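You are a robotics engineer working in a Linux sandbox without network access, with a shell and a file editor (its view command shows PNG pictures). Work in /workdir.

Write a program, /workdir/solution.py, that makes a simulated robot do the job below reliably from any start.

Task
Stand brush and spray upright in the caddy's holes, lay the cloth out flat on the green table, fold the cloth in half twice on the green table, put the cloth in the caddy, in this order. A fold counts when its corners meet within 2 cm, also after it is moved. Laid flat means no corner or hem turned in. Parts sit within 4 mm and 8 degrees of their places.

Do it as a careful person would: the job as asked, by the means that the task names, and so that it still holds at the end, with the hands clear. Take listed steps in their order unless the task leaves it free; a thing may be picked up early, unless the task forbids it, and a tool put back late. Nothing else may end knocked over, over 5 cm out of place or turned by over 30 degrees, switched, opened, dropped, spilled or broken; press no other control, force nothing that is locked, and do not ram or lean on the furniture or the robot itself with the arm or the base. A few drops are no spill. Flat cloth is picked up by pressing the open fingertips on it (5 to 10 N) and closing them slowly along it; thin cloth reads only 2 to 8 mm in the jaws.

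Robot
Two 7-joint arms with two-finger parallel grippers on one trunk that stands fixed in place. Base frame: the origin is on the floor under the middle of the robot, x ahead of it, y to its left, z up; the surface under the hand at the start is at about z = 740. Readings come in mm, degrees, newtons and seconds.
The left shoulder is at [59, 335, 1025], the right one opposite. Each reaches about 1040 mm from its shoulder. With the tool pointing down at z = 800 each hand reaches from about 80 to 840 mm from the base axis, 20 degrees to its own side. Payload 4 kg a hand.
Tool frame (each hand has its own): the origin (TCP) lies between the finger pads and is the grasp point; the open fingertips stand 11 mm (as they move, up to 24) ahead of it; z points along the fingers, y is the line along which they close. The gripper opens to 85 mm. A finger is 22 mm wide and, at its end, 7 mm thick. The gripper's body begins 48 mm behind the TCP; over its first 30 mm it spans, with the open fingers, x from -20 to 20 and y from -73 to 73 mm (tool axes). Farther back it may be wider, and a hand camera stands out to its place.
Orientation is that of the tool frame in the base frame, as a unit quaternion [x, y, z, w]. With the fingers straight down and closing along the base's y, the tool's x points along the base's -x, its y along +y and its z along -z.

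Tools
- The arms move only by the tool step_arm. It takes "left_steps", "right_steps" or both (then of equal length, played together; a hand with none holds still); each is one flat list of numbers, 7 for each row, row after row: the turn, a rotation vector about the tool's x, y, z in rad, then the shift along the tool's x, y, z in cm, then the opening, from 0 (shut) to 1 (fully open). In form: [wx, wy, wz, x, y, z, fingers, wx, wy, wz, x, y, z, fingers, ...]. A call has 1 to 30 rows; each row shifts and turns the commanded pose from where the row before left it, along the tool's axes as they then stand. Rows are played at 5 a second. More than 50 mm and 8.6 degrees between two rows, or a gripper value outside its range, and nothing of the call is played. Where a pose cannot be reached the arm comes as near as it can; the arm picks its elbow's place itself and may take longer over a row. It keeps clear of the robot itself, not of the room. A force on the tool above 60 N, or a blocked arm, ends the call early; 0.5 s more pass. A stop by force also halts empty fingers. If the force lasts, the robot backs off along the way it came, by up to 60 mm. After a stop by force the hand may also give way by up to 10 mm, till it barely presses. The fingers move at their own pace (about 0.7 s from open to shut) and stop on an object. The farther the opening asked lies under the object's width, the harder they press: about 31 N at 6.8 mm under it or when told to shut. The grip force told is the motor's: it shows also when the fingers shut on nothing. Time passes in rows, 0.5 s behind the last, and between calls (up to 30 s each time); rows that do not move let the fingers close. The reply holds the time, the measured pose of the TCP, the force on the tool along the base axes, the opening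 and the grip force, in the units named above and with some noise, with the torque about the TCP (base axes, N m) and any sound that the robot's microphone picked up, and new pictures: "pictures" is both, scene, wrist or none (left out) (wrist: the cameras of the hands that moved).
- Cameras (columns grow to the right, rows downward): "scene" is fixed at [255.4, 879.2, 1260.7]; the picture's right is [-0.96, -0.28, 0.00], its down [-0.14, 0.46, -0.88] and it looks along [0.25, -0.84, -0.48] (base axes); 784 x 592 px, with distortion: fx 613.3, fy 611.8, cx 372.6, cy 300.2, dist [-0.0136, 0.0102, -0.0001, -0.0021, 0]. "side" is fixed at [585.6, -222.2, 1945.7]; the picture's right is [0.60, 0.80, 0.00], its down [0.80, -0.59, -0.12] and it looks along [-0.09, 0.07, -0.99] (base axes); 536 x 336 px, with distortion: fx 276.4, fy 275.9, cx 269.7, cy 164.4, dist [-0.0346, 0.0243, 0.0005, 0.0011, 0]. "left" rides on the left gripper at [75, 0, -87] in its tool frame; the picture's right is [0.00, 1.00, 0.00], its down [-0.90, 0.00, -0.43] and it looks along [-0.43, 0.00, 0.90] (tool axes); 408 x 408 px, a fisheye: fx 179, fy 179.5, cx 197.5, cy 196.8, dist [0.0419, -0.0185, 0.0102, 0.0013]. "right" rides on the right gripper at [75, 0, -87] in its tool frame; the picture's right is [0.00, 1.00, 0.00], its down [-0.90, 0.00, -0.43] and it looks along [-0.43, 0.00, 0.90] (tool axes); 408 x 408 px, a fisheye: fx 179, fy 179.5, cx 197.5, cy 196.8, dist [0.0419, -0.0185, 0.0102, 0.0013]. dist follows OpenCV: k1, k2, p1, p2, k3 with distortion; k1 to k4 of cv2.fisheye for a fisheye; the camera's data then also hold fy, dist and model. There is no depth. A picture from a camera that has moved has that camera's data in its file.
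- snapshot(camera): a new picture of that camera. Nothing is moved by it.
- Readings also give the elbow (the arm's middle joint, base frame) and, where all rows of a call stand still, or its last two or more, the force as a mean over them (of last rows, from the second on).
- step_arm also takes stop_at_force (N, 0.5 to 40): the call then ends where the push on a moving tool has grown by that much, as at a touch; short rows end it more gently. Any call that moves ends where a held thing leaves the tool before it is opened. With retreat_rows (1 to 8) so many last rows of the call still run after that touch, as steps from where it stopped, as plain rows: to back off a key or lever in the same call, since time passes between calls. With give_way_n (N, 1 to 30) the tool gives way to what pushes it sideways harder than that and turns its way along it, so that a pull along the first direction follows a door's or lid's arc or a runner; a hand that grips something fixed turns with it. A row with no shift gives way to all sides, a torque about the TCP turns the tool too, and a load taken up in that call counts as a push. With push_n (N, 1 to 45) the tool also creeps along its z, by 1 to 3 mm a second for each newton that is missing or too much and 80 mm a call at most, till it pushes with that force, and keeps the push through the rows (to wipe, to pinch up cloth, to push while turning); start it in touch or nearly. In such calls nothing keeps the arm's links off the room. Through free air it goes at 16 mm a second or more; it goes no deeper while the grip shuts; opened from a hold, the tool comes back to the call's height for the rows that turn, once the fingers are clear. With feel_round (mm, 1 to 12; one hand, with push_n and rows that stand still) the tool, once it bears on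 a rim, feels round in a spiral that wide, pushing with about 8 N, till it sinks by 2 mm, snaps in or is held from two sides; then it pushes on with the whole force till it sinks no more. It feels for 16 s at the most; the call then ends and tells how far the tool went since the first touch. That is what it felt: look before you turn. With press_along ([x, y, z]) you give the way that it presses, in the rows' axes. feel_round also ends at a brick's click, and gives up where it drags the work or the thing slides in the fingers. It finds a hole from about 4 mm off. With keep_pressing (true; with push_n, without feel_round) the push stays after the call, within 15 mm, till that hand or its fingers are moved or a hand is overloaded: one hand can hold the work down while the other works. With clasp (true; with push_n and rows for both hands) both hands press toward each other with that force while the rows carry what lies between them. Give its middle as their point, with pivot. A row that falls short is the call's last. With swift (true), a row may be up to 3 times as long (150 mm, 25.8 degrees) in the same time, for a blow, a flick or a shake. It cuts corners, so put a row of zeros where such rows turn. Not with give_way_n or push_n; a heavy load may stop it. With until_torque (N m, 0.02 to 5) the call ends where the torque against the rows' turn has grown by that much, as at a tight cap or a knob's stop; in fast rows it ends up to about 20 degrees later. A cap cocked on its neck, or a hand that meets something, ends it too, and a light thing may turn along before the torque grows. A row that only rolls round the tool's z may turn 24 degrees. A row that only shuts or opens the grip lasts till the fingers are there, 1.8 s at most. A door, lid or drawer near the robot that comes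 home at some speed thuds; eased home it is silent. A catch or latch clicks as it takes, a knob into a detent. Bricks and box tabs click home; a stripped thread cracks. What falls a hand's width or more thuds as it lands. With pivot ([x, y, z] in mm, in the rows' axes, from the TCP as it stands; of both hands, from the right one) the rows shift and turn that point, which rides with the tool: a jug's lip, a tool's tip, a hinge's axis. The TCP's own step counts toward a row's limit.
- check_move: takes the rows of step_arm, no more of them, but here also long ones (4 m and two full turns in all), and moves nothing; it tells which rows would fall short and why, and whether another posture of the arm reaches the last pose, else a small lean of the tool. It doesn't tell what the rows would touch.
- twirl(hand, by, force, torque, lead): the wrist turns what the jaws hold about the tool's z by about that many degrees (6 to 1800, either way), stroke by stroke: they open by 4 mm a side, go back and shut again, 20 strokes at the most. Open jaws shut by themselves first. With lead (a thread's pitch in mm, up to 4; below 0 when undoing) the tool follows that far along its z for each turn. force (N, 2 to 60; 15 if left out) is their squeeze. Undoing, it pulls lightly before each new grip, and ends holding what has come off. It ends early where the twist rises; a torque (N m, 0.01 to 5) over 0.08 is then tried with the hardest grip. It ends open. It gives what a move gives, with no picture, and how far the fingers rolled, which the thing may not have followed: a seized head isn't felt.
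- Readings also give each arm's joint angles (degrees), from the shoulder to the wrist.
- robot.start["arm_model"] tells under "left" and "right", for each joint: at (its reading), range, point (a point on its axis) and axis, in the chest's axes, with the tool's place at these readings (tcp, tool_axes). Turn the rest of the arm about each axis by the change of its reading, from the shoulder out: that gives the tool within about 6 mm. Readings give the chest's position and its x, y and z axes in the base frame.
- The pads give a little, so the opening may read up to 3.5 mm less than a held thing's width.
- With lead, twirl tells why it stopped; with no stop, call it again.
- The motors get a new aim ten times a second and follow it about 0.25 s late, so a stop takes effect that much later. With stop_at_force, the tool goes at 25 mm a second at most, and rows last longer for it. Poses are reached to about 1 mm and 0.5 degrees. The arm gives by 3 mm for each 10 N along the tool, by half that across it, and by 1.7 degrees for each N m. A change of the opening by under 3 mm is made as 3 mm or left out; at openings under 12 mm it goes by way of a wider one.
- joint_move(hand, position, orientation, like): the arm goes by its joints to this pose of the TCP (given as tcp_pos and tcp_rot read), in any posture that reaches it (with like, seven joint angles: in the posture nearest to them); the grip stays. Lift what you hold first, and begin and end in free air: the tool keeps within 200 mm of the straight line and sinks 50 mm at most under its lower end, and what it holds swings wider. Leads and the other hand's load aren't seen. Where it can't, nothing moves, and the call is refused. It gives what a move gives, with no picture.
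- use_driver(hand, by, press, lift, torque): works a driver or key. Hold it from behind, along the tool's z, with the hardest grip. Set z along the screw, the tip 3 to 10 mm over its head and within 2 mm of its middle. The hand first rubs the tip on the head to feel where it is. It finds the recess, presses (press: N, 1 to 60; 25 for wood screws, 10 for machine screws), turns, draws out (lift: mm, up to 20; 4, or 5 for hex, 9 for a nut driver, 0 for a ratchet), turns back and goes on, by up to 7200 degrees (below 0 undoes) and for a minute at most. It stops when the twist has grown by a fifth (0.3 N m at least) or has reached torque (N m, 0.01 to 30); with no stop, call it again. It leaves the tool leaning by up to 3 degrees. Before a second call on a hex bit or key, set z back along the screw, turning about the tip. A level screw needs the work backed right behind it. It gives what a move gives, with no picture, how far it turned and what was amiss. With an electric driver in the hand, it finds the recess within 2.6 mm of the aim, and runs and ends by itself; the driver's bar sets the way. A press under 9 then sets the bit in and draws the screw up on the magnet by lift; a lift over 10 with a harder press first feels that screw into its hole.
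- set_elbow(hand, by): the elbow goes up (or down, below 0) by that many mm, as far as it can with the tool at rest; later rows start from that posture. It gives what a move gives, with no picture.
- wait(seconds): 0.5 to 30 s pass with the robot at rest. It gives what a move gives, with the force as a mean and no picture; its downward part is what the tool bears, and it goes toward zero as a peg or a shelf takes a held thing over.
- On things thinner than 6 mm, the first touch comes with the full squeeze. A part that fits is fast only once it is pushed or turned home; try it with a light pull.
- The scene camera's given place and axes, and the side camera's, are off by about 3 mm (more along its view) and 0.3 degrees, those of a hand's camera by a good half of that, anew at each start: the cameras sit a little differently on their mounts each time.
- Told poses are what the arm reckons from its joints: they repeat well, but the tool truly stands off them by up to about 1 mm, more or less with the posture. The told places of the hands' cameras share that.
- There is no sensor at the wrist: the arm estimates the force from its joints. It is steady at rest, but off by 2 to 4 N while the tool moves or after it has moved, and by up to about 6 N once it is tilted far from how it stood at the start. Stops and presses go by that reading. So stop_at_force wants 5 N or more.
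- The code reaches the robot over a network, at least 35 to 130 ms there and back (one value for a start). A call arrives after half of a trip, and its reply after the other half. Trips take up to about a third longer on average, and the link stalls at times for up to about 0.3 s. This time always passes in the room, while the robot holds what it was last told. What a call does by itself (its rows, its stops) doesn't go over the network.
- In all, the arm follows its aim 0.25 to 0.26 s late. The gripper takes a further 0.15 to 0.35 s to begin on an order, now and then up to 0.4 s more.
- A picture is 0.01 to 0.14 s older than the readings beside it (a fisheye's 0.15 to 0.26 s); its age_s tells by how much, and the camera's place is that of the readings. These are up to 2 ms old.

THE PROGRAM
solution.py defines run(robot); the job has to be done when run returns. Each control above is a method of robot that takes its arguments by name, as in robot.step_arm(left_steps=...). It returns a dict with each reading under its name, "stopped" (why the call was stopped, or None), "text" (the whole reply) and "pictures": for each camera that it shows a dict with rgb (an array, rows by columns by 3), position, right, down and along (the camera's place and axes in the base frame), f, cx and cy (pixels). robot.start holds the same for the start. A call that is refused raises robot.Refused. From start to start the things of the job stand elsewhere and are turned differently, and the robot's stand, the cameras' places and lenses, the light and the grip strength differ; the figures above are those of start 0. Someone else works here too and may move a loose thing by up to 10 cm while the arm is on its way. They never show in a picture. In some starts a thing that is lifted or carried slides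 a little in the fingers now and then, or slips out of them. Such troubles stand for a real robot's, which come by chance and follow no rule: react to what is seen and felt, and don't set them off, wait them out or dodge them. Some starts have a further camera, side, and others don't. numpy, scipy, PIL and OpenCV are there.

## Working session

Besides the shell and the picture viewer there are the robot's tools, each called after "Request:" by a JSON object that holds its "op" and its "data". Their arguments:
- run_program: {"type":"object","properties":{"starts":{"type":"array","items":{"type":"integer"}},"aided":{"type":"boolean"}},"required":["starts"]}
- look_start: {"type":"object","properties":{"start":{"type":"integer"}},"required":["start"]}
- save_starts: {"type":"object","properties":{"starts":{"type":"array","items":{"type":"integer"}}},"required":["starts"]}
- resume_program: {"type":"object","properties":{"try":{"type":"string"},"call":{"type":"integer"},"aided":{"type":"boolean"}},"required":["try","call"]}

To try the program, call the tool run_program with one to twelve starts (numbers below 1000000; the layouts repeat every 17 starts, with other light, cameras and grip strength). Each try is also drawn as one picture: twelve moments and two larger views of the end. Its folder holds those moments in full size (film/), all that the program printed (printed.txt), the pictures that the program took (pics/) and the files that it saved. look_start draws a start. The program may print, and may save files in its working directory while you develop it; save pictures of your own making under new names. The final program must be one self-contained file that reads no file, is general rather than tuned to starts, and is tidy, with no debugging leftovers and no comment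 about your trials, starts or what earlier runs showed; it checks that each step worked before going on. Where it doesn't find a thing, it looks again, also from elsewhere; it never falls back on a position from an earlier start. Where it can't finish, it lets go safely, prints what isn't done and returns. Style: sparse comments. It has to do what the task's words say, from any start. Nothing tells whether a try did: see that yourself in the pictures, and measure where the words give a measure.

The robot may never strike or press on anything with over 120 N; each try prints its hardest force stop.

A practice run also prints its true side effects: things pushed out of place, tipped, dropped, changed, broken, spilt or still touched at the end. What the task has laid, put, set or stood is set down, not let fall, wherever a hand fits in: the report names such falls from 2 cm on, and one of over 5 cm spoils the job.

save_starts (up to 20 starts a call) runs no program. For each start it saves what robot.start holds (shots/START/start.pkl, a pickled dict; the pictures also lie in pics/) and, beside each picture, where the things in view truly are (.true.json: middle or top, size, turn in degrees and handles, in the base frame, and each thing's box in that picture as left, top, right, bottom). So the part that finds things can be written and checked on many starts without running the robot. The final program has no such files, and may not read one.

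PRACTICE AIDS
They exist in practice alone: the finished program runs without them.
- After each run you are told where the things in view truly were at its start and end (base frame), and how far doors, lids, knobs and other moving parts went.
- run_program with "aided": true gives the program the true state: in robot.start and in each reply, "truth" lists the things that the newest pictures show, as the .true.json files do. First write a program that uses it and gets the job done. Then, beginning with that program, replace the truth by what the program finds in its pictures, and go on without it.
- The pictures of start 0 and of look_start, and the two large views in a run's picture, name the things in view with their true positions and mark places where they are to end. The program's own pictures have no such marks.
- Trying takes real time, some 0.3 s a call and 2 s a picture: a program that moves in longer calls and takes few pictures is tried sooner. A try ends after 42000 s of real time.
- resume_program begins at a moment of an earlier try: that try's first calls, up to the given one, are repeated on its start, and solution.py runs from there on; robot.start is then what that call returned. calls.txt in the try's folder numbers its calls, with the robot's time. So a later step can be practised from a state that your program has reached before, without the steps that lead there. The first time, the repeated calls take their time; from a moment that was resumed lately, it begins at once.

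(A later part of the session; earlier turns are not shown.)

```bash
cd /workdir/dev; cat base.py motion.py geom.py shape.py
```

```text
import math
import numpy as np
import cv2
from scipy import ndimage
from scipy.spatial.transform import Rotation as Rot

HANDS = ("left", "right")
UP = np.array([0.0, 0.0, 1.0])
R_DOWN = np.diag([-1.0, 1.0, -1.0])
TOP = 740.0
SIDE = 315.0


def vec(*a):
    return np.array(a, float)


def unit(v):
    v = np.asarray(v, float)
    return v / (np.linalg.norm(v) + 1e-12)


def norm(v):
    return float(np.linalg.norm(v))


def rot(axis, deg):
    return Rot.from_rotvec(unit(axis) * math.radians(deg)).as_matrix()


def tints(f):
    """Lightness, and by what shares of it green exceeds red and blue."""
    s = f.sum(-1) + 30
    return s, (f[..., 1] - f[..., 0]) / s, (f[..., 1] - f[..., 2]) / s


def balanced(rgb):
    """The picture with the camera's cast taken out, so that the table always has the same green."""
    f = np.array(rgb, np.float32)
    smooth = cv2.GaussianBlur(f, (0, 0), 1.0)
    s, r, b = tints(smooth)
    table = smooth[(r + b > 0.075) & (r + b < 0.19) & (np.abs(r - b) < 0.15) & (s > 150)]
    if len(table) < 500:
        return f
    gain = vec(132, 160, 133) / np.median(table, 0)
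    return np.minimum(f * gain, 255 * gain.min()).astype(np.float32)


class Cam:
    def __init__(self, pic):
        self.rgb = balanced(pic["rgb"])
        self.p = np.array(pic["position"], float)
        u, _, vt = np.linalg.svd(np.array([pic["right"], pic["down"], pic["along"]], float))
        self.R = u @ vt
        self.f = np.array([pic["f"], pic.get("fy", pic["f"])], float)
        self.c = np.array([pic["cx"], pic["cy"]], float)
        self.fish = pic.get("model") == "fisheye"
        self.k = np.zeros(5)
        k = np.ravel(pic.get("dist", []))
        self.k[:len(k)] = k
        self.h, self.w = self.rgb.shape[:2]

    def _bend(self, t):
        k, s = self.k, t * t
        return t * (1 + s * (k[0] + s * (k[1] + s * (k[2] + s * k[3]))))

    def _warp(self, xy):
        k = self.k
        x, y = xy[..., 0], xy[..., 1]
        s = np.minimum(x * x + y * y, 3.0)
        g = 1 + s * (k[0] + s * (k[1] + s * k[4]))
        return np.stack([x * g + 2 * k[2] * x * y + k[3] * (s + 2 * x * x),
                         y * g + k[2] * (s + 2 * y * y) + 2 * k[3] * x * y], -1)

    def project(self, P):
        q = (np.asarray(P, float) - self.p) @ self.R.T
        if self.fish:
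            r = np.hypot(q[..., 0], q[..., 1]) + 1e-9
            xy = q[..., :2] * (self._bend(np.minimum(np.arctan2(r, q[..., 2]), 1.6)) / r)[..., None]
        else:
            xy = self._warp(q[..., :2] / np.maximum(q[..., 2:], 1e-3))
        return xy * self.f + self.c

    def rays(self, uv):
        xy = (np.asarray(uv, float) - self.c) / self.f
        if self.fish:
            r = np.hypot(xy[..., 0], xy[..., 1]) + 1e-9
            grid = np.linspace(0, 1.7, 600)
            t = np.interp(r, self._bend(grid), grid)
            q = np.concatenate([xy * (np.sin(t) / r)[..., None], np.cos(t)[..., None]], -1)
        else:
            g = xy.copy()
            for _ in range(6):
                g += xy - self._warp(g)
            q = np.concatenate([g, np.ones_like(g[..., :1])], -1)
            q /= np.linalg.norm(q, axis=-1, keepdims=True)
        return q @ self.R

    def on_plane(self, uv, z):
        d = self.rays(uv)
        return self.p + d * ((z - self.p[2]) / np.minimum(d[..., 2], -1e-3))[..., None]


SHOULDER = {"left": vec(59, 335), "right": vec(59, -335)}
OUT = {"left": 1, "right": -1}
INWARD = {"left": 270, "right": 90}
REST = {"rows": 2}


def pose_rot(a):
    lean = Rot.from_rotvec(np.radians([a[2], a[1], 0.0])).as_matrix()
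    return rot(UP, a[0]) @ R_DOWN @ lean


def pose_angles(R, near):
    z = R.T @ -UP
    s = math.hypot(z[0], z[1])
    t = math.degrees(math.atan2(s, z[2])) / max(s, 1e-9)
    pitch, roll = -z[0] * t, z[1] * t
    flat = R @ pose_rot((0, pitch, roll)).T
    yaw = math.degrees(math.atan2(flat[1, 0], flat[0, 0]))
    return vec(near + (yaw - near + 180) % 360 - 180, pitch, roll)


def to(p=None, a=None, w=None):
    return {"p": p, "a": a, "w": w}


class Arms:
    def __init__(self, robot):
        self.robot = robot
        self.p, self.R, self.a, self.w = {}, {}, {h: vec(0, 0, 0) for h in HANDS}, {}
        self.read(robot.start)
        for h in HANDS:
            self.w[h] = min(85.0, self.width(h))
            az = self.azimuth(h, self.p[h])
            j7 = self.last[h + "_joint angles"][6] * (1 if h == "left" else -1)
            self.a[h] = pose_angles(self.R[h], az + 180 - j7)

    @staticmethod
    def azimuth(h, p):
        d = p[:2] - SHOULDER[h]
        return math.degrees(math.atan2(d[1], d[0]))

    def read(self, r):
        self.last = r
        for h in HANDS:
            self.p[h] = vec(*r[h + "_tcp_pos"])
            self.R[h] = Rot.from_quat(r[h + "_tcp_rot"]).as_matrix()
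            self.a[h] = pose_angles(self.R[h], self.a[h][0])
        return r

    def width(self, h):
        return self.last[h + "_width"]

    def force(self, h):
        return vec(*self.last[h + "_force"])

    def look(self, name):
        return Cam(self.robot.snapshot(camera=name)["pictures"][name])

    def move(self, *legs, speed=230.0, **opts):
        """Each leg is a dict of hand -> to(...), with optional 'rows' or 'speed'."""
        hands = [h for h in HANDS if any(h in leg for leg in legs)]
        at = {h: (self.p[h], self.a[h], self.w[h]) for h in hands}
        path = {h: [] for h in hands}
        for leg in legs:
            goal, n = {}, leg.get("rows", 1)
            for h in hands:
                t = leg.get(h, to())
                p = at[h][0] if t["p"] is None else np.array(t["p"], float)
                a = at[h][1] if t["a"] is None else np.pad(np.ravel(t["a"]).astype(float), (0, 3))[:3]
                goal[h] = (p, a, at[h][2] if t["w"] is None else t["w"])
                n = max(n, math.ceil(norm(p - at[h][0]) / min(47.0, leg.get("speed", speed) / 5)),
                        math.ceil((norm(a[1:] - at[h][1][1:]) ** 2 * 1.2 + (a[0] - at[h][1][0]) ** 2) ** 0.5 / 7.6))
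            for h in hands:
                for i in range(1, n + 1):
                    path[h].append(tuple(u + (v - u) * i / n for u, v in zip(at[h], goal[h])))
            at = goal
        total = len(path[hands[0]])
        size = math.ceil(total / math.ceil(total / 30))
        prev = {h: (self.p[h], self.R[h]) for h in hands}
        for k in range(0, total, size):
            steps = {}
            for h in hands:
                p0, R0 = prev[h]
                rows = []
                for p, a, w in path[h][k:k + size]:
                    R = pose_rot(a)
                    turn, shift = Rot.from_matrix(R0.T @ R).as_rotvec(), R0.T @ (p - p0) / 10
                    rows += [*turn, *shift, min(1.0, max(0.0, w / 85))]
                    p0, R0 = p, R
                prev[h] = (p0, R0)
                steps[h + "_steps"] = [round(float(x), 5) for x in rows]
            r = self.robot.step_arm(**steps, **opts)
            for h in hands:
                _, self.a[h], self.w[h] = path[h][min(total, k + size) - 1]
            self.read(r)
            if r["stopped"]:
                break
        return r


TIP = 24.0


def P(xy, z):
    return vec(xy[0], xy[1], z)


def heading(d):
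    return math.degrees(math.atan2(d[1], d[0]))


def toward(deg):
    return vec(math.cos(math.radians(deg)), math.sin(math.radians(deg)))


def wrap(deg):
    return (deg + 180) % 360 - 180


def perp(d):
    return vec(-d[1], d[0])


def other(h):
    return "right" if h == "left" else "left"


def leaned(yaw, lean):
    """Angles of a tool whose fingers point along the horizontal vector lean, by its length in degrees."""
    t = pose_rot((yaw, 0, 0)).T @ P(lean, 0)
    return vec(yaw, t[0], -t[1])


def in_reach(h, tip, a):
    z = pose_rot(a)[:, 2]
    d = tip - (310 + TIP) * z - P(SHOULDER[h], 1025)
    L = norm(d)
    if not 265 < L < 715:
        return False
    rise = math.asin(d[2] / L) - math.acos((L * L + 314 ** 2 - 421 ** 2) / (2 * L * 314))
    return P(unit(d[:2]) * math.cos(rise), math.sin(rise)) @ z > math.cos(math.radians(110))


def tip_to(h, tip, yaw, w=None, lean=(0, 0)):
    """Fingertips to a point; the tool leans outward or inward as far as the reach asks for."""
    out = unit(tip[:2] - SHOULDER[h])
    ways = (leaned(yaw, vec(*lean) + out * deg) for deg in sorted(range(-24, 64, 3), key=abs))
    a = next((a for a in ways if in_reach(h, tip, a)), leaned(yaw, vec(*lean)))
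    return to(tip - TIP * pose_rot(a)[:, 2], a, w)


def yaw_margin(h, xy, yaw):
    return 180 - abs(yaw - Arms.azimuth(h, xy) - 180)


def pick_yaw(h, xy, yaw, step=180, then=None, now=None, shun=()):
    """Of the equivalent yaws, one that keeps the camera off the shunned places and the wrist off its ends,
    also after a later (place, turn)."""
    def worth(y):
        m = yaw_margin(h, xy, y)
        if then is not None:
            m = min(m, yaw_margin(h, then[0], y + then[1]))
        blocked = any(norm(xy[:2] - toward(y) * 75 - p) < 60 for p in shun)
        return min(m, 30) - (0 if now is None else abs(y - now) / 20) + m / 100 - 25 * blocked
    return max((yaw % step + step * k for k in range(-360 // step, 720 // step)), key=worth)


def plan_grid(box, z, res):
    X, Y = np.meshgrid(np.arange(box[0], box[1], res), np.arange(box[2], box[3], res), indexing="ij")
    return np.stack([X, Y, np.full(X.shape, z)], -1)


def plan_view(cam, box, z, res=1.0):
    uv = cam.project(plan_grid(box, z, res)).astype(np.float32)
    return cv2.remap(cam.rgb, uv[..., 0], uv[..., 1], cv2.INTER_LINEAR)


def blueness(f):
    s = f.sum(-1) + 30
    return np.minimum((f[..., 2] - f[..., 1]) / s, (f[..., 2] - f[..., 0]) / s - 0.04)


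def disc(r):
    return cv2.getStructuringElement(cv2.MORPH_ELLIPSE, (2 * r + 1, 2 * r + 1))


def fit_line(q):
    m = q.mean(0)
    d = np.linalg.eigh(np.cov((q - m).T))[1][:, 1]
    return m, d * (1 if d @ (q[-1] - q[0]) >= 0 else -1)


def cross_lines(a, b):
    return a[0] + a[1] * np.linalg.solve(np.array([a[1], -b[1]]).T, b[0] - a[0])[0]


class Corner:
    def __init__(self, c, seen, i):
        n = len(c)
        self.i, self.sides, self.runs, lines = i, [], [], []
        for sg in (1, -1):
            q = c[(i + sg * np.arange(5, min(310, n // 2))) % n]
            k = 12
            while k + 4 <= len(q):
                m, d = fit_line(q[:k + 4])
                if np.abs((q[:k + 4] - m) @ perp(d)).max() > 1.3 + k / 60:
                    break
                k += 4
            lines.append(fit_line(q[:min(k, 45)]))
            self.sides.append(lines[-1][1])
            self.runs.append(k + 5)
        self.angle = math.degrees(math.acos(np.clip(self.sides[0] @ self.sides[1], -1, 1)))
        self.tip, self.blunt = c[i], 8.0
        if 25 < self.angle < 150:
            x = cross_lines(*lines)
            self.blunt = float(np.linalg.norm(c[(i + np.arange(-8, 9)) % n] - x, axis=1).min())
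            if self.blunt < 7:
                self.tip = x
        self.inward = unit(perp(self.sides[0]) - perp(self.sides[1]) + self.sides[0] + self.sides[1])
        self.seen = bool(seen[(i + np.arange(-25, 26)) % n].all())
        self.worth = (math.exp(-((self.angle - 89) / 16) ** 2) * min(1, min(self.runs) / 55) ** 1.5
                      * (0.7 + 0.3 * min(1, max(self.runs) / 80)) / (1 + (self.blunt / 5.5) ** 4) * self.seen)


class Shape:
    """The cloth's outline on the table's plane, with its corners."""

    def __init__(self, cam, box, z):
        self.origin = vec(box[0], box[2])
        self.image = cv2.GaussianBlur(plan_view(cam, box, z), (0, 0), 1.0)
        blue = blueness(self.image) > 0.048
        mask = cv2.morphologyEx(blue.astype(np.uint8), cv2.MORPH_CLOSE, disc(1))
        found = cv2.findContours(mask, cv2.RETR_EXTERNAL, cv2.CHAIN_APPROX_NONE)[0]
        best = max(found, key=cv2.contourArea, default=None)
        self.area = 0.0 if best is None else cv2.contourArea(best)
        self.corners, self.whole = [], False
        if self.area < 600:
            self.area = 0.0
            return
        self.mask = cv2.drawContours(np.zeros_like(mask), [best], -1, 1, -1)
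        c = best[:, 0, ::-1].astype(float)
        if np.sum(c[:, 0] * np.roll(c[:, 1], -1) - c[:, 1] * np.roll(c[:, 0], -1)) < 0:
            c = c[::-1]
        c = sum(np.roll(c, k, 0) for k in (-1, 0, 1)) / 3
        c = np.r_[c, c[:1]]
        s = np.r_[0, np.cumsum(np.linalg.norm(np.diff(c, axis=0), axis=1))]
        c = np.stack([np.interp(np.arange(0, s[-1]), s, c[:, k]) for k in (0, 1)], -1)
        light = self.image.sum(-1)
        hidden = (light < 0.3 * np.median(light[light > 90])) & (cv2.dilate(self.mask, disc(2)) == 0)
        hidden[[0, -1]] = hidden[:, [0, -1]] = True
        hidden = cv2.dilate(hidden.astype(np.uint8), disc(9))
        seen = hidden[tuple(np.round(c).astype(int).T)] == 0
        self.whole = bool(seen.all())
        self.c = c = c + self.origin
        self.centre = np.argwhere(self.mask).mean(0) + self.origin
        a, b = np.roll(c, -12, 0) - c, np.roll(c, 12, 0) - c
        inner = np.degrees(np.arctan2(a[:, 0] * b[:, 1] - a[:, 1] * b[:, 0], (a * b).sum(1))) % 360
        least = np.min([np.roll(inner, k) for k in range(-9, 10)], 0)
        self.corners = [Corner(c, seen, i) for i in np.flatnonzero((inner == least) & (inner < 145))]

    def covers(self, pts):
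        k = np.round(np.asarray(pts) - self.origin).astype(int).reshape(-1, 2)
        inside = ((k >= 0) & (k < self.mask.shape)).all(1)
        return np.where(inside, self.mask[tuple(np.clip(k, 0, np.array(self.mask.shape) - 1).T)], 0)

    def footing(self, xy, yaw, width):
        """The smaller share of a fingertip that would stand on cloth."""
        d = toward(yaw)
        along = np.arange(-10, 11, 2.0)[:, None] * d
        return min(self.covers(xy + along + perp(d) * s * (width / 2 + 3.5)).mean() for s in (1, -1))

    def rim(self, xy, inward):
        """Where a line through a point near the outline enters the cloth."""
        line = xy + np.arange(-20, 25, 0.5)[:, None] * inward
        return line[np.argmax(self.covers(line))]

    def beyond(self, earlier, around):
        """The area near a place that lies outside an earlier outline."""
        if not self.area:
            return math.inf
        outside = np.argwhere(self.mask > cv2.dilate(earlier.mask, disc(11))) + self.origin
        return int((np.linalg.norm(outside - around, axis=1) < 190).sum())

    def box(self):
        """The corners of the smallest box round it, counterclockwise."""
        box = cv2.boxPoints(cv2.minAreaRect(self.c.astype(np.float32))).astype(float)
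        return box[np.argsort([heading(p - box.mean(0)) for p in box])]

    def side(self, facing):
        """The two corners, counterclockwise, of the box's side that faces a way."""
        box = self.box()
        k = np.argmax([perp(unit(box[k - 1] - box[k])) @ toward(facing) for k in range(4)])
        return box[k - 1], box[k]

    def middle_lines(self):
        corners = self.quad()[0]
        middles = (corners + np.roll(corners, 1, 0)) / 2
        return [(middles[k], middles[k - 2]) for k in range(4)]

    def diagonals(self):
        """The ways out to the box's corners."""
        box = self.box()
        return [unit(unit(box[k] - box[k - 1]) + unit(box[k] - box[k - 3])) for k in range(4)]

    def quad(self):
        """The four outermost corners, counterclockwise, and how far the outline strays from their sides."""
        pts = []
        for out in self.diagonals():
            p = self.c[np.argmax(self.c @ out)]
            near = self.c[np.linalg.norm(self.c - p, axis=1) < 22]
            boxed = sum(d * (near @ d).max() for d in (unit(out + perp(out)), unit(out - perp(out))))
            pts.append(next((q.tip for q in self.corners if norm(q.tip - p) < 8 and q.angle < 108 and q.blunt < 7), boxed))
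        pts = np.array(pts)
        poly = pts.astype(np.float32)
        stray = max(abs(cv2.pointPolygonTest(poly, (float(x), float(y)), True)) for x, y in self.c[::3])
        return pts, stray

    def blunt_corners(self):
        """For each corner: the middle of its outermost part, the way out, and the length missing from a square tip."""
        found = []
        for out in self.diagonals():
            depth = self.c @ out
            across = self.c[depth > depth.max() - 12] @ perp(out)
            found.append((out * depth.max() + perp(out) * (across.max() + across.min()) / 2, out, np.ptp(across) / 2 - 14))
        return found

    def chords(self):
        """From rim to rim along the hems and through the middle: the end, the way out, the start. Each comes both ways."""
        corners, found = self.quad()[0], []
        for k in (0, 1):
            a, b, c, d = np.roll(corners, k, 0)
            for t in (0.06, 0.5, 0.94):
                p, q = a + (d - a) * t, b + (c - b) * t
                line = p + np.arange(-40, norm(q - p) + 40)[:, None] * unit(q - p)
                line = line[self.covers(line) > 0]
                if len(line) > 1:
                    found += [(line[-1], unit(q - p), line[0]), (line[0], unit(p - q), line[-1])]
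        return found
```

```bash
cd /workdir/dev; cat see.py hang.py dbg.py hands.py
```

```text
# ---------------------------------------------------------------- seeing the solid things

def ramp(x, lo, hi):
    return np.clip((x - lo) / (hi - lo), 0, 1)


def climb(worth, x, steps, rounds):
    """Coordinate search with steps that halve."""
    x, best = np.array(x, float), worth(x)
    for k in range(rounds):
        for _ in range(6):
            start = best
            for move in np.r_[np.diag(steps), -np.diag(steps)] / 2 ** k:
                value = worth(x + move)
                if value > best:
                    x, best = x + move, value
            if best == start:
                break
    return x, best


class Sight:
    """A picture sorted into colours."""

    def __init__(self, cam, gripping=False):
        self.cam = cam
        f = cv2.GaussianBlur(cam.rgb, (0, 0), 0.7)
        s, r, b = tints(f)
        self.green = ramp(r, 0.02, 0.045) * ramp(b, 0, 0.025) * ramp(f[..., 0], 40, 85)
        self.white = ramp(r, 0.045, 0.025) * ramp(np.abs(r) + np.abs(b), 0.1, 0.06) * ramp(f[..., 0], 90, 130)
        glare = f[..., 1] > 0.985 * f.max()
        self.green[glare] = (ramp(r, 0.006, 0.018) * ramp(b, 0.003, 0.012))[glare]
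        self.white[glare] = ramp(np.abs(r) + np.abs(b), 0.03, 0.012)[glare]
        teal = ramp(r, 0.08, 0.18) * ramp(r * s, 25, 45) * ramp(b, -0.05, -0.02) * ramp(b, 0.11, 0.08)
        black = ramp(f[..., 1], 105, 55) * ramp(r * s, 45, 30) * ramp(b * s, -15, -5)
        brown = ramp(r, 0, -0.04) * ramp(r, -0.2, -0.15) * ramp(b, 0.01, 0.03) * ramp(s, 420, 360)
        self.gain = {"white": self.white - self.green, "teal": teal - self.green - 0.3 * self.white,
                     "black": black - self.green - self.white, "brown": brown - self.green - self.white}
        self.bare = ramp(blueness(f), 0.06, 0.03)
        if cam.fish and not gripping:
            u, v = ((np.arange(n) - c) / cam.f[0] for n, c in zip((cam.w, cam.h), cam.c))
            fingers = ((v[:, None] > 0.09) & (np.abs(u) > 0.29)) | (v[:, None] > 0.5)
            for gain in self.gain.values():
                gain[fingers & (gain > 0)] = 0

    def plan(self, layer, box, z, res):
        uv = self.cam.project(plan_grid(box, z, res)).astype(np.float32)
        return cv2.remap(layer, uv[..., 0], uv[..., 1], cv2.INTER_LINEAR)

    def spots(self, colour, z):
        """Where the patches of a colour would lie at a height, the largest first."""
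        _, _, stats, centres = cv2.connectedComponentsWithStats((self.gain[colour] > 0.5).astype(np.uint8))
        order = [k for k in np.argsort(-stats[:, 4]) if k and stats[k, 4] > 8]
        return self.cam.on_plane(centres[order], z)[:, :2]

    def match(self, solids, fine=4):
        """The number of pixels that bear out these convex solids, and the number that they cover where no cloth is."""
        solids = sorted(solids, key=lambda s: -norm(s[0].mean(0) - self.cam.p))
        shapes = [self.cam.project(pts) for pts, _ in solids]
        lo = np.clip(np.concatenate(shapes).min(0), 0, (self.cam.w, self.cam.h)).astype(int)
        hi = np.clip(np.concatenate(shapes).max(0) + 2, 0, (self.cam.w, self.cam.h)).astype(int)
        if (hi <= lo).any():
            return 0.0, 0.0
        drawn = np.zeros((hi - lo)[::-1] * fine, np.uint8)
        for k, uv in enumerate(shapes, 1):
            corners = np.round(((uv - lo + 0.5) * fine - 0.5) * 16).astype(np.int32)
            cv2.fillConvexPoly(drawn, cv2.convexHull(corners), k, shift=4)
        good = whole = 0.0
        for k, (_, colour) in enumerate(solids, 1):
            if colour:
                cover = cv2.resize((drawn == k).astype(np.uint8) * 255, tuple(map(int, hi - lo)), interpolation=cv2.INTER_AREA) / 255
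                good += float((cover * self.gain[colour][lo[1]:hi[1], lo[0]:hi[0]]).sum())
                whole += float((cover * self.bare[lo[1]:hi[1], lo[0]:hi[0]]).sum())
        return good, whole


def borne_out(sights, solids):
    return sum(s.match(solids)[0] for s in sights)


def share_seen(sights, solids):
    return max(good / (whole + 1.0) for good, whole in (s.match(solids) for s in sights))


def find_table(sights):
    """Near, far, right and left edge of the green top."""
    box, res = (100, 1150, -750, 750), 4
    green = np.max([s.plan(s.green, box, TOP, res) for s in sights], 0) > 0.6
    green = cv2.morphologyEx(green.astype(np.uint8), cv2.MORPH_OPEN, disc(2))
    n, labels, stats, _ = cv2.connectedComponentsWithStats(green)
    if n < 2 or stats[1:, 4].max() * res ** 2 < 2 * SIDE ** 2:
        return None
    green = labels == 1 + np.argmax(stats[1:, 4])
    xs, ys = (np.flatnonzero(n > 0.15 * n.max()) * res for n in (green.sum(1), green.sum(0)))
    return box[0] + int(xs[0]), box[0] + int(xs[-1]), box[2] + int(ys[0]), box[2] + int(ys[-1])


def left_edge(cam, near, rim=4.5):
    """Where the top ends near a place on its left edge; the green shows a rim's width beyond that."""
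    box, res = (near[0] - 70, near[0] + 70, near[1] - 16, near[1] + 24), 0.5
    across = plan_view(cam, box, TOP, res).mean(0)
    across -= across[-12:].mean(0)
    green = across[:12].mean(0)
    return box[2] + res * np.clip(across @ green / (green @ green), 0, 1).sum() - rim


class Caddy:
    """A square tray with a block on one side, in which are the two holes."""
    HALF, WALL, FLOOR, BLOCK, REACH, APART = 107.5, 22.0, 4.0, 34.0, 132.5, 40.0

    def __init__(self, x, y, yaw):
        self.centre, self.yaw = vec(x, y), yaw

    def at(self, ahead, left):
        d = toward(self.yaw)
        return self.centre + d * ahead + perp(d) * left

    def hole(self, side):
        return self.at(self.REACH, side * self.APART)

    def room(self, xy):
        """How far a place lies outside the tray; below 0 within it."""
        d = toward(self.yaw)
        return max(abs((xy - self.centre) @ d), abs((xy - self.centre) @ perp(d))) - self.HALF

    def solids(self):
        boxes = ((-self.HALF, self.HALF, self.HALF, self.WALL), (self.HALF, self.HALF + 50, 75, self.BLOCK))
        return [(np.array([P(self.at(a, b), TOP + z) for a in np.linspace(a0, a1, 4) for b in np.linspace(-w, w, 4) for z in (0, top)]),
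                 "white") for a0, a1, w, top in boxes]

    def refit(self, sight):
        x, _ = climb(lambda x: sight.match(Caddy(*x).solids(), 2)[0], (*self.centre, self.yaw), (6, 6, 3), 4)
        return Caddy(*x)

    @staticmethod
    def find(sight, box):
        white = ndimage.binary_fill_holes(sight.plan(sight.white, box, TOP + 20, 3) > 0.5)
        white = cv2.morphologyEx(white.astype(np.uint8), cv2.MORPH_OPEN, disc(6))
        guesses = []
        for c in cv2.findContours(white, cv2.RETR_EXTERNAL, cv2.CHAIN_APPROX_SIMPLE)[0]:
            if cv2.contourArea(c) * 9 > 15000:
                xy, _, yaw = cv2.minAreaRect((c[:, 0, ::-1] * 3 + vec(box[0], box[2])).astype(np.float32))
                guesses += [Caddy(*(xy - 25 * toward(a)), wrap(a)).refit(sight) for a in yaw + 90 * np.arange(4)]
        best = max(guesses, key=lambda c: share_seen([sight], c.solids()), default=None)
        return best if best and share_seen([sight], best.solids()) > 0.7 else None


def find_hole(cam, near, radii):
    """Middle, radius and clearness of the round dark hole near a place on the caddy's block."""
    res, span = 0.5, max(radii) + 11
    box = (near[0] - span, near[0] + span, near[1] - span, near[1] + span)
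    light = cv2.GaussianBlur(np.log(plan_view(cam, box, TOP + Caddy.BLOCK, res).sum(-1) + 30), (0, 0), 1.0)
    best = None
    for radius in radii:
        n = int(radius / res) + 5
        out = np.hypot(*np.mgrid[-n:n + 1, -n:n + 1]) * res - radius
        inner, outer = np.exp(-(out + 1) ** 2), np.exp(-(out - 1) ** 2)
        edge = cv2.matchTemplate(light, (outer / outer.sum() - inner / inner.sum()).astype(np.float32), cv2.TM_CCORR)
        edge = cv2.resize(edge, None, fx=5, fy=5, interpolation=cv2.INTER_CUBIC)
        k = np.array(np.unravel_index(edge.argmax(), edge.shape))
        if best is None or edge.max() > best[2]:
            best = (near - span + ((k - 2) / 5 + n) * res, radius, float(edge.max()))
    return best


class Item:
    """A round thing, as sections (from, radius, to, radius, colour) along its axis."""

    def __init__(self, name, bore, grip, heel, mark, sections):
        self.name, self.bore, self.grip, self.heel, self.mark, self.sections = name, bore, grip, heel, mark, sections
        self.radius, self.length = sections[0][1], sections[-1][2]

    def solids(self, foot, axis=UP, sunk=0):
        u = unit(np.cross(axis, vec(0.3, 0.5, 0.4)))
        turn = np.linspace(0, 2 * math.pi, 20, endpoint=False)[:, None]
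        ring = np.cos(turn) * u + np.sin(turn) * np.cross(axis, u)
        return [(np.r_[foot + axis * max(a, sunk) + ring * ra, foot + axis * b + ring * rb], colour)
                for a, ra, b, rb, colour in self.sections]

    def pose(self, x):
        """Foot and axis: (x, y) stands for upright, (x, y, heading) for lying with its middle there."""
        if len(x) == 2:
            return P(x, TOP), UP
        axis = P(toward(x[2]), 0)
        return P(x, TOP + self.radius) - axis * self.length / 2, axis

    def refit(self, sights, x):
        return climb(lambda x: borne_out(sights, self.solids(*self.pose(x))), x, (4, 4, 10)[:len(x)], 5)

    def foot_seen(self, cam, guess):
        """Where the foot is, from the edge of the lower end against a lighter ground."""
        red = cv2.GaussianBlur(cam.rgb[..., 0].copy(), (0, 0), 0.6)
        spread = math.acos(self.radius / norm((cam.p - guess)[:2]))
        turn = math.radians(heading(cam.p - guess)) + spread * np.r_[np.linspace(-1, 1, 25), [-1, 1] * 5]
        out = np.stack([np.cos(turn), np.sin(turn), 0 * turn], -1)
        rim = out * self.radius + np.r_[np.full(25, self.heel), np.linspace(5, 28, 10)][:, None] * UP

        def edge(xy):
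            uv = cam.project(P(xy, guess[2]) + np.array([rim + out, rim - out]))
            outside, inside = ndimage.map_coordinates(red, [uv[..., 1], uv[..., 0]], order=1)
            return (outside - inside).mean()
        start = max((guess[:2] + (x, y) for x in range(-9, 10) for y in range(-9, 10)), key=edge)
        return P(climb(edge, start, (0.5, 0.5), 3)[0], guess[2])

    def slip_seen(self, sight, foot, hinge):
        """How far a held thing has slid down, and tilted about the fingers' line, from where its foot should be."""
        def share(x):
            axis = rot(hinge, x[1]) @ UP
            return share_seen([sight], self.solids(foot + UP * self.grip - axis * (self.grip + x[0]), axis))
        return climb(share, (0, 0), (6, 4), 4)

    def find(self, sights, within):
        colour, height = self.mark
        upright = [xy for s in sights for xy in [p for p in s.spots(colour, TOP + height) if within(p)][:3]]
        lying = [(*(xy - toward(a) * (height - self.length / 2)), a) for s in sights
                 for xy in [p for p in s.spots(colour, TOP + self.radius) if within(p)][:3] for a in range(0, 360, 20)]
        fits = [self.refit(sights, max(guesses, key=lambda x: borne_out(sights, self.solids(*self.pose(x)))))
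                for guesses in (upright, lying) if guesses]
        x = max((fit for fit in fits if within(fit[0][:2])), key=lambda fit: fit[1], default=[None])[0]
        return x if x is not None and share_seen(sights, self.solids(*self.pose(x))) > 0.45 else None


BRUSH = Item("brush", bore=13.0, grip=80.0, heel=0.0, mark=("brown", 103),
             sections=[(0, 12, 70, 12, "black"), (70, 12, 82, 12, None), (82, 11, 105, 16, "brown"), (105, 16, 115, 9, "brown")])
SPRAY = Item("spray", bore=17.0, grip=67.0, heel=4.0, mark=("teal", 42),
             sections=[(0, 17, 76, 17, "teal"), (76, 17, 83, 11, "teal"), (83, 11, 112, 11, "white")])


def hanging_tips(cam, top):
    """The lowest tips of the cloth that hangs from top, on the upright plane through top that faces the camera."""
    side = perp(unit((top - cam.p)[:2]))
    S, Z = np.meshgrid(np.arange(-140.0, 140), np.arange(top[2] - 40, TOP - 40, -1))
    pts = np.concatenate([top[:2] + S[..., None] * side, Z[..., None]], -1)
    uv = cam.project(pts).astype(np.float32)
    f = cv2.GaussianBlur(cv2.remap(cam.rgb, uv[..., 0], uv[..., 1], cv2.INTER_LINEAR), (0, 0), 1.2)
    r, g, b = np.moveaxis(f, -1, 0)
    blue = (blueness(f) > 0.055) & (g - r > 0.4 * (b - r)) & (b > 45)
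    labels, n = ndimage.label(cv2.morphologyEx(blue.astype(np.uint8), cv2.MORPH_OPEN, disc(1)))
    sizes = np.bincount(labels.ravel())[1:]
    if not n or sizes.max() < 500:
        return []
    mask = labels == 1 + np.argmax(sizes)
    pale = ((b - r) / (r + g + b + 30) > 0.06) & (b > g) & (b > 70)
    mask = ndimage.binary_dilation(mask, np.array([[0, 0, 0], [0, 1, 0], [1, 1, 1]]), 45, pale)
    depth = np.where(mask.any(0), len(mask) - 1 - np.argmax(mask[::-1], 0), -1)
    tips = {}
    for c in np.argsort(-depth, kind="stable"):
        near = np.arange(max(0, c - 20), min(len(depth), c + 21))
        if depth[c] >= max(depth[near].max(), depth.max() - 45) and all(abs(c - k) > 20 for k in tips):
            tips[c] = pts[depth[c], int(near[depth[near] >= depth[c] - 3].mean())]
    SHOW.append((f, mask, [(c, depth[c]) for c in tips]))  #D
    return list(tips.values())


def lowest_tip(views, top):
    """The lowest tip that two views, each a camera's place and the tips it sees, agree on."""
    (p, ps), (q, qs) = views
    found = []
    for u in (tip - p for tip in ps):
        for v in (tip - q for tip in qs):
            s, t = np.linalg.lstsq(np.array([u[:2], -v[:2]]).T, (q - p)[:2], rcond=None)[0]
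            tip, higher = sorted((p + s * u, q + t * v), key=lambda x: x[2])
            if higher[2] - tip[2] < 45 and norm((tip - top)[:2]) < 130 and tip[2] > TOP + 60:
                found.append((higher[2] + 0.5 * (higher[2] - tip[2]) + 0.1 * norm((tip - top)[:2]), tip))
    return min(found, key=lambda x: x[0], default=[0, None])[1]


import time as _time, pickle as _pickle, os as _os
_LOG = open("log.txt", "a")
_N = [0]
SHOW = []
_T0 = _time.time()
try:
    K = int(_os.getcwd().split("start")[-1].split("_")[0])
except ValueError:
    K = 0
np.set_printoptions(precision=1, suppress=True, linewidth=200)


def log(*a):
    print(*[("%.2f" % x if isinstance(x, float) else x) for x in a], file=_LOG, flush=True)


def T(rb, name):
    return rb.things.get(name) or {"top": [0, 0, 0], "centre": [0, 0, 0], "tilt": None}


def true_item(rb, item):
    t = T(rb, "dusting brush" if item.name == "brush" else "screen spray")
    return t["centre"], t["tilt"]


class Spy:
    def __init__(self, robot):
        self._r, self.start, self.Refused = robot, robot.start, robot.Refused
        self.n, self.t, self.things = 0, 0, {}
        self.learn(robot.start)

    def learn(self, r):
        for t in (r.get("truth") or []):
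            if "centre" in t or t["name"] != "caddy":
                self.things[t["name"]] = t
        self.cloth = self.things.get("cloth")

    def __getattr__(self, name):
        f = getattr(self._r, name)

        def call(**k):
            r = f(**k)
            self.n += 1
            self.t = r.get("time", self.t)
            if name == "snapshot":
                self.learn(r)
            elif name != "check_move":
                extra = [l for l in r["text"].split("\n") if not l.startswith(("left_", "right_", "chest", "time")) and "joints allow" not in l]
                hs = [h for h in HANDS if h + "_steps" in k or k.get("hand") == h]
                log(f"  #{self.n} t={self.t}", {a: b for a, b in k.items() if not a.endswith("steps")} or "",
                    *[f"| {h[0]} {r[h+'_tcp_pos']} F{r[h+'_force']} w{r[h+'_width']} g{r[h+'_grasp_force']} j{[round(j) for j in r[h+'_joint angles']]}" for h in hs], *[e[:220] for e in extra])
            return r
        return call


def peek(job, tag, cam="scene"):
    job.robot.snapshot(camera=cam)
    t = job.robot.cloth
    if t:
        log("   peek", tag, job.robot.n, [[round(x, 1) for x in c] for c in t["own_corners"]], "top", t["top_z"], "tip", job.tip("right"))


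def note(job, tag, s=None, marks=(), lines=()):
    rb = job.robot
    t = rb.cloth
    _N[0] += 1
    log(f"== {_N[0]:02d} {tag} call={rb.n} t={rb.t} real={_time.time()-_T0:.0f}", "" if not t else f"true {[[round(x) for x in c] for c in t['own_corners']]} top {t['top_z']} open {t['lies_open']}")
    if SHOW:
        ims = []
        for f, m, tips in SHOW:
            im = np.ascontiguousarray(np.clip(f, 0, 255).astype(np.uint8)[..., ::-1])
            cv2.drawContours(im, cv2.findContours(m.astype(np.uint8), cv2.RETR_EXTERNAL, cv2.CHAIN_APPROX_NONE)[0], -1, (0, 255, 255), 1)
            for c in tips:
                cv2.circle(im, (int(c[0]), int(c[1])), 5, (0, 0, 255), 1)
            ims.append(im)
        cv2.imwrite(f"{_N[0]:02d}_{tag}.png", np.hstack(ims))
        SHOW.clear()
    if s is not None:
        im = np.ascontiguousarray(np.clip(s.image * 1.2, 0, 255).astype(np.uint8)[..., ::-1])
        px = lambda p: tuple(int(round(x)) for x in (np.array(p[:2]) - s.origin)[::-1])
        if s.area:
            for q in s.corners:
                cv2.circle(im, px(q.tip), 4, (0, 0, 255) if q.worth > 0.5 else (0, 200, 255) if q.worth > 0.15 else (128, 128, 128), 1)
            log("     area %.3f whole %s" % (s.area / 9e4, s.whole), *[f"[{q.tip} a{q.angle:.0f} r{q.runs} b{q.blunt:.1f} w{q.worth:.2f}]" for q in s.corners if q.worth > 0.1])
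        for c in (t["own_corners"] if t else []):
            cv2.drawMarker(im, px(c), (255, 255, 255), cv2.MARKER_CROSS, 7)
        for a, b, c in lines:
            cv2.circle(im, px(a), 6, (255, 0, 255), 2)
            cv2.arrowedLine(im, px(b), px(c), (255, 0, 255), 2)
        for g, y in marks:
            d = toward(y[0])
            for sg in (1, -1):
                cv2.line(im, px(g + perp(d) * sg * 17 - d * 11), px(g + perp(d) * sg * 17 + d * 11), (255, 0, 255), 3)
        cv2.imwrite(f"{_N[0]:02d}_{tag}.png", im[::-1, ::-1])


# ---------------------------------------------------------------- what all steps share

class Trouble(Exception):
    pass


class Bench(Arms):
    """The robot at its table."""
    caddy = None

    def tip(self, h):
        return self.p[h] + TIP * self.R[h][:, 2]

    def holds(self, h):
        return self.w[h] == 0 and self.width(h) > 0.5

    def on_table(self, xy, margin=0):
        return self.near + margin < xy[0] < self.far - margin and self.right + margin < xy[1] < self.left - margin

    def park(self, h):
        at = vec(400, self.mid + OUT[h] * 330, TOP + 300)
        return to(at, vec(pick_yaw(h, at, 180 + OUT[h] * 60, now=self.a[h][0]), 0, 0))

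    def camera_over(self, h, xy, height, yaw):
        return tip_to(h, P(xy + toward(yaw) * 75, TOP + height - 87 - TIP), yaw, 85)

    def rise(self, hands, height):
        low = {h: to(P(self.p[h], TOP + height)) for h in hands if self.p[h][2] < TOP + height - 10}
        return [low] if low else []

    def raise_elbows(self):
        for h in HANDS:
            if abs(self.last[h + "_joint angles"][2]) > 15:
                self.read(self.robot.set_elbow(hand=h, by=200))

    def untangle(self, h):
        """Bring an empty arm whose wrist has flipped or whose elbow has sunk back to its plain posture."""
        joints = self.last[h + "_joint angles"]
        if joints[5] < 0 or abs(joints[2]) > 50:
            self.move(*self.rise([h], 110), {h: self.park(h)})
            try:
                reply = self.robot.joint_move(hand=h, position=self.p[h].tolist(), like=[5 * OUT[h], 10, 0, 100, 0, 70, -90],
                                              orientation=Rot.from_matrix(pose_rot((INWARD[h], 0, 0))).as_quat().tolist())
            except self.robot.Refused:
                return
            self.a[h] = vec(INWARD[h], 0, 0)
            self.read(reply)

    def look_around(self, turn=0):
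        """Pictures of the whole table, from other places at each turn."""
        x, y = ((530, 0), (620, 60), (440, -50))[turn % 3]
        self.move(*self.rise(HANDS, 220), {"left": self.camera_over("left", vec(x - 30, y + 200), 470, 270),
                                           "right": self.camera_over("right", vec(x, y - 320), 470, 90)}, REST)
        self.sights = [Sight(self.look(name)) for name in ("right", "left", "scene")]

    def find_caddy(self, sights, again=False):
        """Finds the caddy anew, or with again only where it seems moved; gives the picture that shows it."""
        for sight in sights:
            if again and share_seen([sight], self.caddy.solids()) > 0.85:
                return sight
            caddy = self.caddy and self.caddy.refit(sight)
            if not caddy or share_seen([sight], caddy.solids()) < 0.8:
                caddy = Caddy.find(sight, (self.near, self.far, self.right, self.left))
            if caddy:
                self.caddy, self.mid = caddy, max(0, caddy.centre[1] + Caddy.HALF + 215)
                return sight

    def find_fixtures(self):
        for turn in range(3):
            self.look_around(turn)
            edges = find_table(self.sights[:2])
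            if edges:
                self.near, self.far, self.right, self.left = edges
                sight = self.find_caddy(self.sights[:2])
                if sight:
                    break
        else:
            raise Trouble("the table or the caddy is not to be seen")
        bores = {side: find_hole(sight.cam, self.caddy.hole(side), np.arange(11, 20, 0.5))[1] for side in (1, -1)}
        narrow = min(bores, key=bores.get)
        self.side = {BRUSH: narrow, SPRAY: -narrow}
        log("table", edges, "caddy", self.caddy.centre, self.caddy.yaw, bores, "true", T(self.robot, "green table")["top"], T(self.robot, "caddy")["centre"])  #D
```

```bash
cd /workdir/dev; cat items.py job.py
```

```text
# ---------------------------------------------------------------- brush and spray

CARRY = 48.0


def gap_to_line(p, a, b):
    return norm(a + (b - a) * np.clip((p - a) @ (b - a) / (norm(b - a) ** 2 + 1e-9), 0, 1) - p)


class ItemWork(Bench):
    def locate(self, item):
        for turn in range(4):
            x = item.find(self.sights, self.on_table) if self.sights else None
            if x is not None:
                return x
            self.look_around(turn)
        raise Trouble(f"the {item.name} is not to be seen")

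    def neighbours(self, item):
        return [x[:2] for k, x in self.places.items() if k is not item]

    def setting_yaw(self, h, item):
        yaw = self.caddy.yaw + 90 * self.side[item]
        return pick_yaw(h, self.caddy.hole(self.side[item]), yaw, 360)

    def stance(self, h, item, xy):
        """Yaw and lean for taking an upright thing from above, clear of its neighbour."""
        def worth(a):
            d = toward(a[0])
            room = min([max(abs((n - xy) @ d) - 20 - a[1], abs((n - xy) @ perp(d)) - 65) for n in self.neighbours(item)] + [45])
            return room - a[1] - abs(a[0] - self.setting_yaw(h, item)) / 20
        ways = [vec(yaw, lean, 0) for yaw in range(0, 360, 10) for lean in range(0, 41, 8) if yaw_margin(h, xy, yaw) > 25
                and all(in_reach(h, P(xy, TOP + z), (yaw, lean, 0)) for z in (50, 145))]
        if not ways:
            raise Trouble(f"the {item.name} is out of reach")
        return max(ways, key=worth)

    def close_look(self, h, item, x, pose):
        """Hover over a thing till it is seen where it was expected; pose gives the hand's angles for a place."""
        for _ in range(4):
            a = pose(x)
            self.move(*self.rise([h], 170), {h: to(P(x, TOP + 170), a, 85)}, REST)
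            self.sights = [Sight(self.look(h))]
            seen = item.find(self.sights, self.on_table)
            log("   hover", item.name, x, "->", seen, "true", true_item(self.robot, item))  #D
            if seen is None or len(seen) != len(x):
                return None
            x, moved = seen, norm(seen[:2] - x[:2])
            if moved < 15:
                return x

    def take(self, h, item, xy):
        """Grip an upright thing; gives where its foot is in the tool's frame, as the camera sees it."""
        xy = self.close_look(h, item, xy, lambda xy: self.stance(h, item, xy))
        if xy is None:
            return None
        a, wide = self.a[h].round(), 2 * item.radius + 28
        self.move({h: to(P(xy, TOP + 150), a, wide)})
        stopped = self.move({h: to(P(xy, TOP + item.grip), a)}, stop_at_force=9)["stopped"]
        sight = Sight(self.look(h), gripping=True)
        seen = item.foot_seen(sight.cam, P(xy, TOP))[:2]
        log("   at grip", xy, "->", seen, share_seen([sight], item.solids(P(seen, TOP))), "true", true_item(self.robot, item))  #D
        if not stopped and norm(seen - xy) < 7 and share_seen([sight], item.solids(P(seen, TOP))) > 0.5:
            self.move({h: to(w=2 * item.radius + 4)}, {h: to(w=2 * item.radius - 9), "rows": 2})
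            if self.grips(h, item):
                sight = Sight(self.look(h), gripping=True)
                seen = item.foot_seen(sight.cam, P(self.p[h], TOP))
                log("   gripped", self.p[h], "->", seen, "true", true_item(self.robot, item))  #D
                self.seating = item.slip_seen(sight, seen, self.R[h][:, 1])[0]
                return self.R[h].T @ (seen - self.p[h])
        self.move({h: to(w=wide)}, {"rows": 2}, *self.rise([h], 170))

    def grips(self, h, item):
        return self.w[h] < 2 * item.radius and -5 < self.width(h) - 2 * item.radius < 10

    def carry(self, h, item, xy, a):
        """Take the held thing to a place, low over the table and round its neighbour."""
        here, z = self.p[h][:2], TOP + CARRY + item.grip
        routes = [[xy]] + [[n + toward(k) * 100, xy] for n in self.neighbours(item) for k in range(0, 360, 20)]

        def cost(route):
            legs = list(zip([here] + route, route))
            room = min([gap_to_line(n, *leg) for n in self.neighbours(item) for leg in legs] + [66])
            return sum(norm(q - p) for p, q in legs) - 20 * room + 500 * (not self.on_table(route[0], 20))
        route = min(routes, key=cost)
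        turns = [self.a[h] + (a - self.a[h]) * (k + 1) / len(route) for k in range(len(route))]
        self.move({h: to(P(here, z))}, *[{h: to(P(p, z), turn)} for p, turn in zip(route, turns)], REST, speed=150)
        return self.grips(h, item)

    def has_slipped(self, h, item, foot, sight):
        seating, share = item.slip_seen(sight, self.p[h] + self.R[h] @ foot, self.R[h][:, 1])
        log("   slip", seating - self.seating, share, true_item(self.robot, item))  #D
        return share < 0.45 or (np.abs(seating - self.seating) > (11, 9)).any()

    def sight_hole(self, h, item, foot):
        """Carry the thing beside its hole and find the hole from straight above."""
        lean, side = round(self.a[h][1]), self.side[item]
        for _ in range(4):
            hole, yaw = self.caddy.hole(side), self.setting_yaw(h, item)
            if not self.carry(h, item, hole + toward(yaw) * 56, vec(yaw, lean, 0)):
                return None
            sight = Sight(self.look(h), gripping=True)
            if self.has_slipped(h, item, foot, sight):
                return None
            if not self.find_caddy([sight]):
                self.find_caddy([Sight(self.look(name)) for name in (other(h), "scene")])
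            elif norm(self.caddy.hole(side) - hole) < 12:
                xy, _, clearness = find_hole(sight.cam, self.caddy.hole(side), item.bore + np.arange(-0.75, 0.8, 0.25))
                log("   hole", hole, "->", xy, float(_), clearness, "true", vec(*T(self.robot, "caddy")["centre"][:2]) + vec(107.5, 40 * self.side[item]), true_item(self.robot, item))  #D
                if clearness > 0.2:
                    return xy
        return None

    def seat(self, h, item, hole, foot):
        """Lower the thing into the hole; where it lands on the rim, lift it and try beside."""
        floor, d = TOP + Caddy.FLOOR, toward(self.a[h][0])

        def shift(xy, z):
            return {h: to(P(xy, z) - self.R[h] @ foot)}

        def now():
            return self.p[h] + self.R[h] @ foot
        self.move(shift(hole, TOP + CARRY), REST, speed=120)
        beside = sorted(((1.5 * i, 1.7 * (j + i % 2 / 2)) for i in range(-3, 4) for j in range(-2, 2)),
                        key=lambda p: math.hypot(p[0], 1.3 * p[1]))
        aim = hole
        for ahead, left in beside[1:16]:
            self.move(shift(aim, floor - 3), stop_at_force=6)
            log("   seat height", now()[2] - floor, "at", now()[:2] - hole)  #D
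            if now()[2] < floor + 22 or not self.grips(h, item):
                break
            self.move(shift(hole + d * ahead + perp(d) * left, now()[2] + 4))
            aim = now()
        return now()[2] < floor + 22 and self.grips(h, item)

    def set_down(self, h, item, foot, a):
        """Stand the held thing on a free part of the table and let it go."""
        def shift(z):
            return {h: to(P(spot, TOP + z) - pose_rot(a) @ foot, a)}
        spots = [vec(x, self.mid + y) for x in (640, 690) for y in (-60, -130, 10)]
        spot = max(spots, key=lambda p: min([norm(p - n) for n in self.neighbours(item)] + [150]))
        self.move(*self.rise([h], 240), {other(h): to(vec(300, OUT[other(h)] * 420, TOP + 360))})
        self.move(shift(160), shift(55), speed=150)
        if self.grips(h, item):
            self.move(shift(-8), stop_at_force=6)
        clear = self.p[h] - self.R[h][:, 2] * 60
        self.move({h: to(w=85)}, {"rows": 3}, {h: to(clear)}, {h: to(P(clear, TOP + 230))}, speed=150)

    def stand_up(self, h, item, x):
        """Take a lying thing across its middle, turn it upright and stand it on the table."""
        def pose(x):
            return vec(pick_yaw(h, x[:2], x[2] + 180, 360), -20, 0)
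        x = self.close_look(h, item, x, pose)
        if x is None:
            return
        a, (foot, axis) = pose(x), item.pose(x)
        tip = P(foot + axis * 62, TOP + 7)
        self.move({h: to(tip + UP * 30 - TIP * pose_rot(a)[:, 2], a, 2 * item.radius + 26)})
        self.move({h: to(tip - TIP * pose_rot(a)[:, 2], a)}, stop_at_force=9)
        self.move({h: to(w=2 * item.radius - 9)}, {"rows": 3})
        if self.grips(h, item):
            self.set_down(h, item, self.R[h].T @ (foot - self.p[h]), vec(205, 70, 0))

    def in_hole(self, item, sights):
        solids = item.solids(P(self.caddy.hole(self.side[item]), TOP + Caddy.FLOOR), sunk=Caddy.BLOCK - Caddy.FLOOR)
        log("   in hole?", item.name, share_seen(sights, solids), true_item(self.robot, item))  #D
        return share_seen(sights, solids) > 0.28

    def stand_in_hole(self, item, h="right"):
        for _ in range(6):
            x = self.places[item] = self.locate(item)
            note(self, item.name)  #D
            if len(x) == 3:
                self.stand_up(h, item, x)
            else:
                foot = self.take(h, item, x)
                hole = None if foot is None else self.sight_hole(h, item, foot)
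                if hole is not None and self.seat(h, item, hole, foot):
                    self.move({h: to(w=2 * item.radius + 16)}, {"rows": 2}, *self.rise([h], 180), {h: to(w=85)}, REST, speed=150)
                    sights = [Sight(self.look(h))]
                    self.find_caddy(sights)
                    if self.in_hole(item, sights):
                        self.places[item] = hole
                        return
                elif self.grips(h, item):
                    self.set_down(h, item, foot, self.a[h].copy())
            self.sights = []
        raise Trouble(f"the {item.name} does not stand in its hole")


# ---------------------------------------------------------------- the job

class Job(ItemWork, Smoothing, Folding):
    STEPS = ("stand the brush in the caddy", "stand the spray in the caddy", "lay the cloth out flat",
             "fold the cloth in half", "fold the cloth a second time", "put the cloth in the caddy")
    done = 0
    cap, redo = 600, 390  #D

    def stage(self, s):
        """How many of the cloth's four steps its outline bears out."""
        corners, stray = s.quad()
        sides = np.sort(np.linalg.norm(corners - np.roll(corners, 1, 0), axis=1))
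        skew = abs(norm(corners[0] - corners[2]) - norm(corners[1] - corners[3]))
        tc = np.array(self.robot.cloth["own_corners"]) if self.robot.cloth else np.zeros((4, 3))  #D
        gaps = np.sort([norm(tc[i] - tc[j]) for i in range(4) for j in range(i)]).round()  #D
        log("   stage? area %.3f stray %.1f skew %.1f whole %s" % (s.area / SIDE ** 2, stray, skew, s.whole), sides, "gaps", gaps, "open", self.robot.cloth and self.robot.cloth["lies_open"])  #D
        if not s.whole:
            return 0
        if s.area > 0.6 * SIDE ** 2: log("   slack", [round(SIDE - norm(p - q)) for p, _, q in s.chords()[::2]], [round(b[2]) for b in s.blunt_corners()])  #D
        if s.area > 0.925 * SIDE ** 2 and stray < 14 and skew < 30:
            shortest = min(norm(end - start) for end, _, start in s.chords())
            return int(shortest > SIDE - 18 - self.relaid and all(missing < 6 for *_, missing in s.blunt_corners()))
        if sides[0] > 132 and sides[1] < 169 and SIDE - 18 < sides[2] and sides[3] < SIDE + 16 and stray < 14:
            return 2
        if s.area > 0.2 * SIDE ** 2 and sides[3] < 178 and all(self.caddy.room(p) < 0 for p in corners):
            return 4
        return 3 * (sides[0] > 135 and sides[3] < 175 and stray < 20)

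    def stand_items(self):
        self.raise_elbows()
        self.find_fixtures()
        self.places = {item: self.locate(item) for item in (BRUSH, SPRAY)}
        sights = self.sights
        for item in self.places:
            self.sights = sights
            self.stand_in_hole(item)
            self.done += 1

    def do_cloth(self, stage=0):
        at = vec(480, self.mid + 120 * (not stage))
        for _ in range(90):
            s = self.survey(at, (1.5, 3, 6, 10)[min(stage, 3)])
            seen = self.stage(s)
            stage = seen if seen <= stage + 1 else 0
            self.done, at, stroke = 2 + stage, s.centre, self.pick_stroke(s)
            if self.robot.t > self.cap + 150 * (stage > 0) and stage < 4:  #D
                note(self, "end%d" % stage, s)  #D
                raise Trouble("cap")  #D
            if stage == 4 and self.robot.t < self.redo:  #D
                note(self, "end4", s)  #D
                self.check_items()  #D
                stage = 0  #D
            if stroke:
                note(self, "wipe", s, lines=[stroke[:3]])  #D
                log("   stroke", "%d@%d" % (stroke[3], heading(stroke[2] - stroke[1])))  #D
                self.smooth(*stroke)
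                stage = 0
            elif stage == 4:
                note(self, "end4", s)  #D
                return
            elif stage and self.edge is None:
                self.take_bearings(s)
            else:
                at = (self.open_out, self.halve, self.quarter, self.stow)[stage](s)
            self.put_down()
        raise Trouble("the cloth would not take its shape")

    def check_items(self):
        """Look at the caddy once more, and stand anew what has left its hole."""
        self.sights = [Sight(self.look("right"))]
        for item in (BRUSH, SPRAY):
            for turn in range(3):
                if self.find_caddy(self.sights) and self.in_hole(item, self.sights):
                    break
                self.look_around(turn)
                if item.find(self.sights, lambda xy: self.on_table(xy) and norm(xy - self.caddy.hole(self.side[item])) > 45) is not None:
                    self.stand_in_hole(item)
                    break

    def clear_hands(self):
        self.put_down()
        self.move(*self.rise(HANDS, 200), {h: self.park(h) for h in HANDS})


def run(robot):
    robot = Spy(robot)  #D
    job = Job(robot)
    try:
        job.stand_items()
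        job.do_cloth()
        job.check_items()
    except (Trouble, robot.Refused) as trouble:
        log("TROUBLE", trouble)  #D
        print(f"Stopped, as {trouble}. Not done: {'; '.join(Job.STEPS[job.done:]) or 'the last check'}.")
    try:
        job.clear_hands()
    except robot.Refused as refusal:
        print(f"The hands are not clear: {refusal}")
    log("end real", _time.time() - _T0, "t", robot.t, "done", job.done)  #D
```

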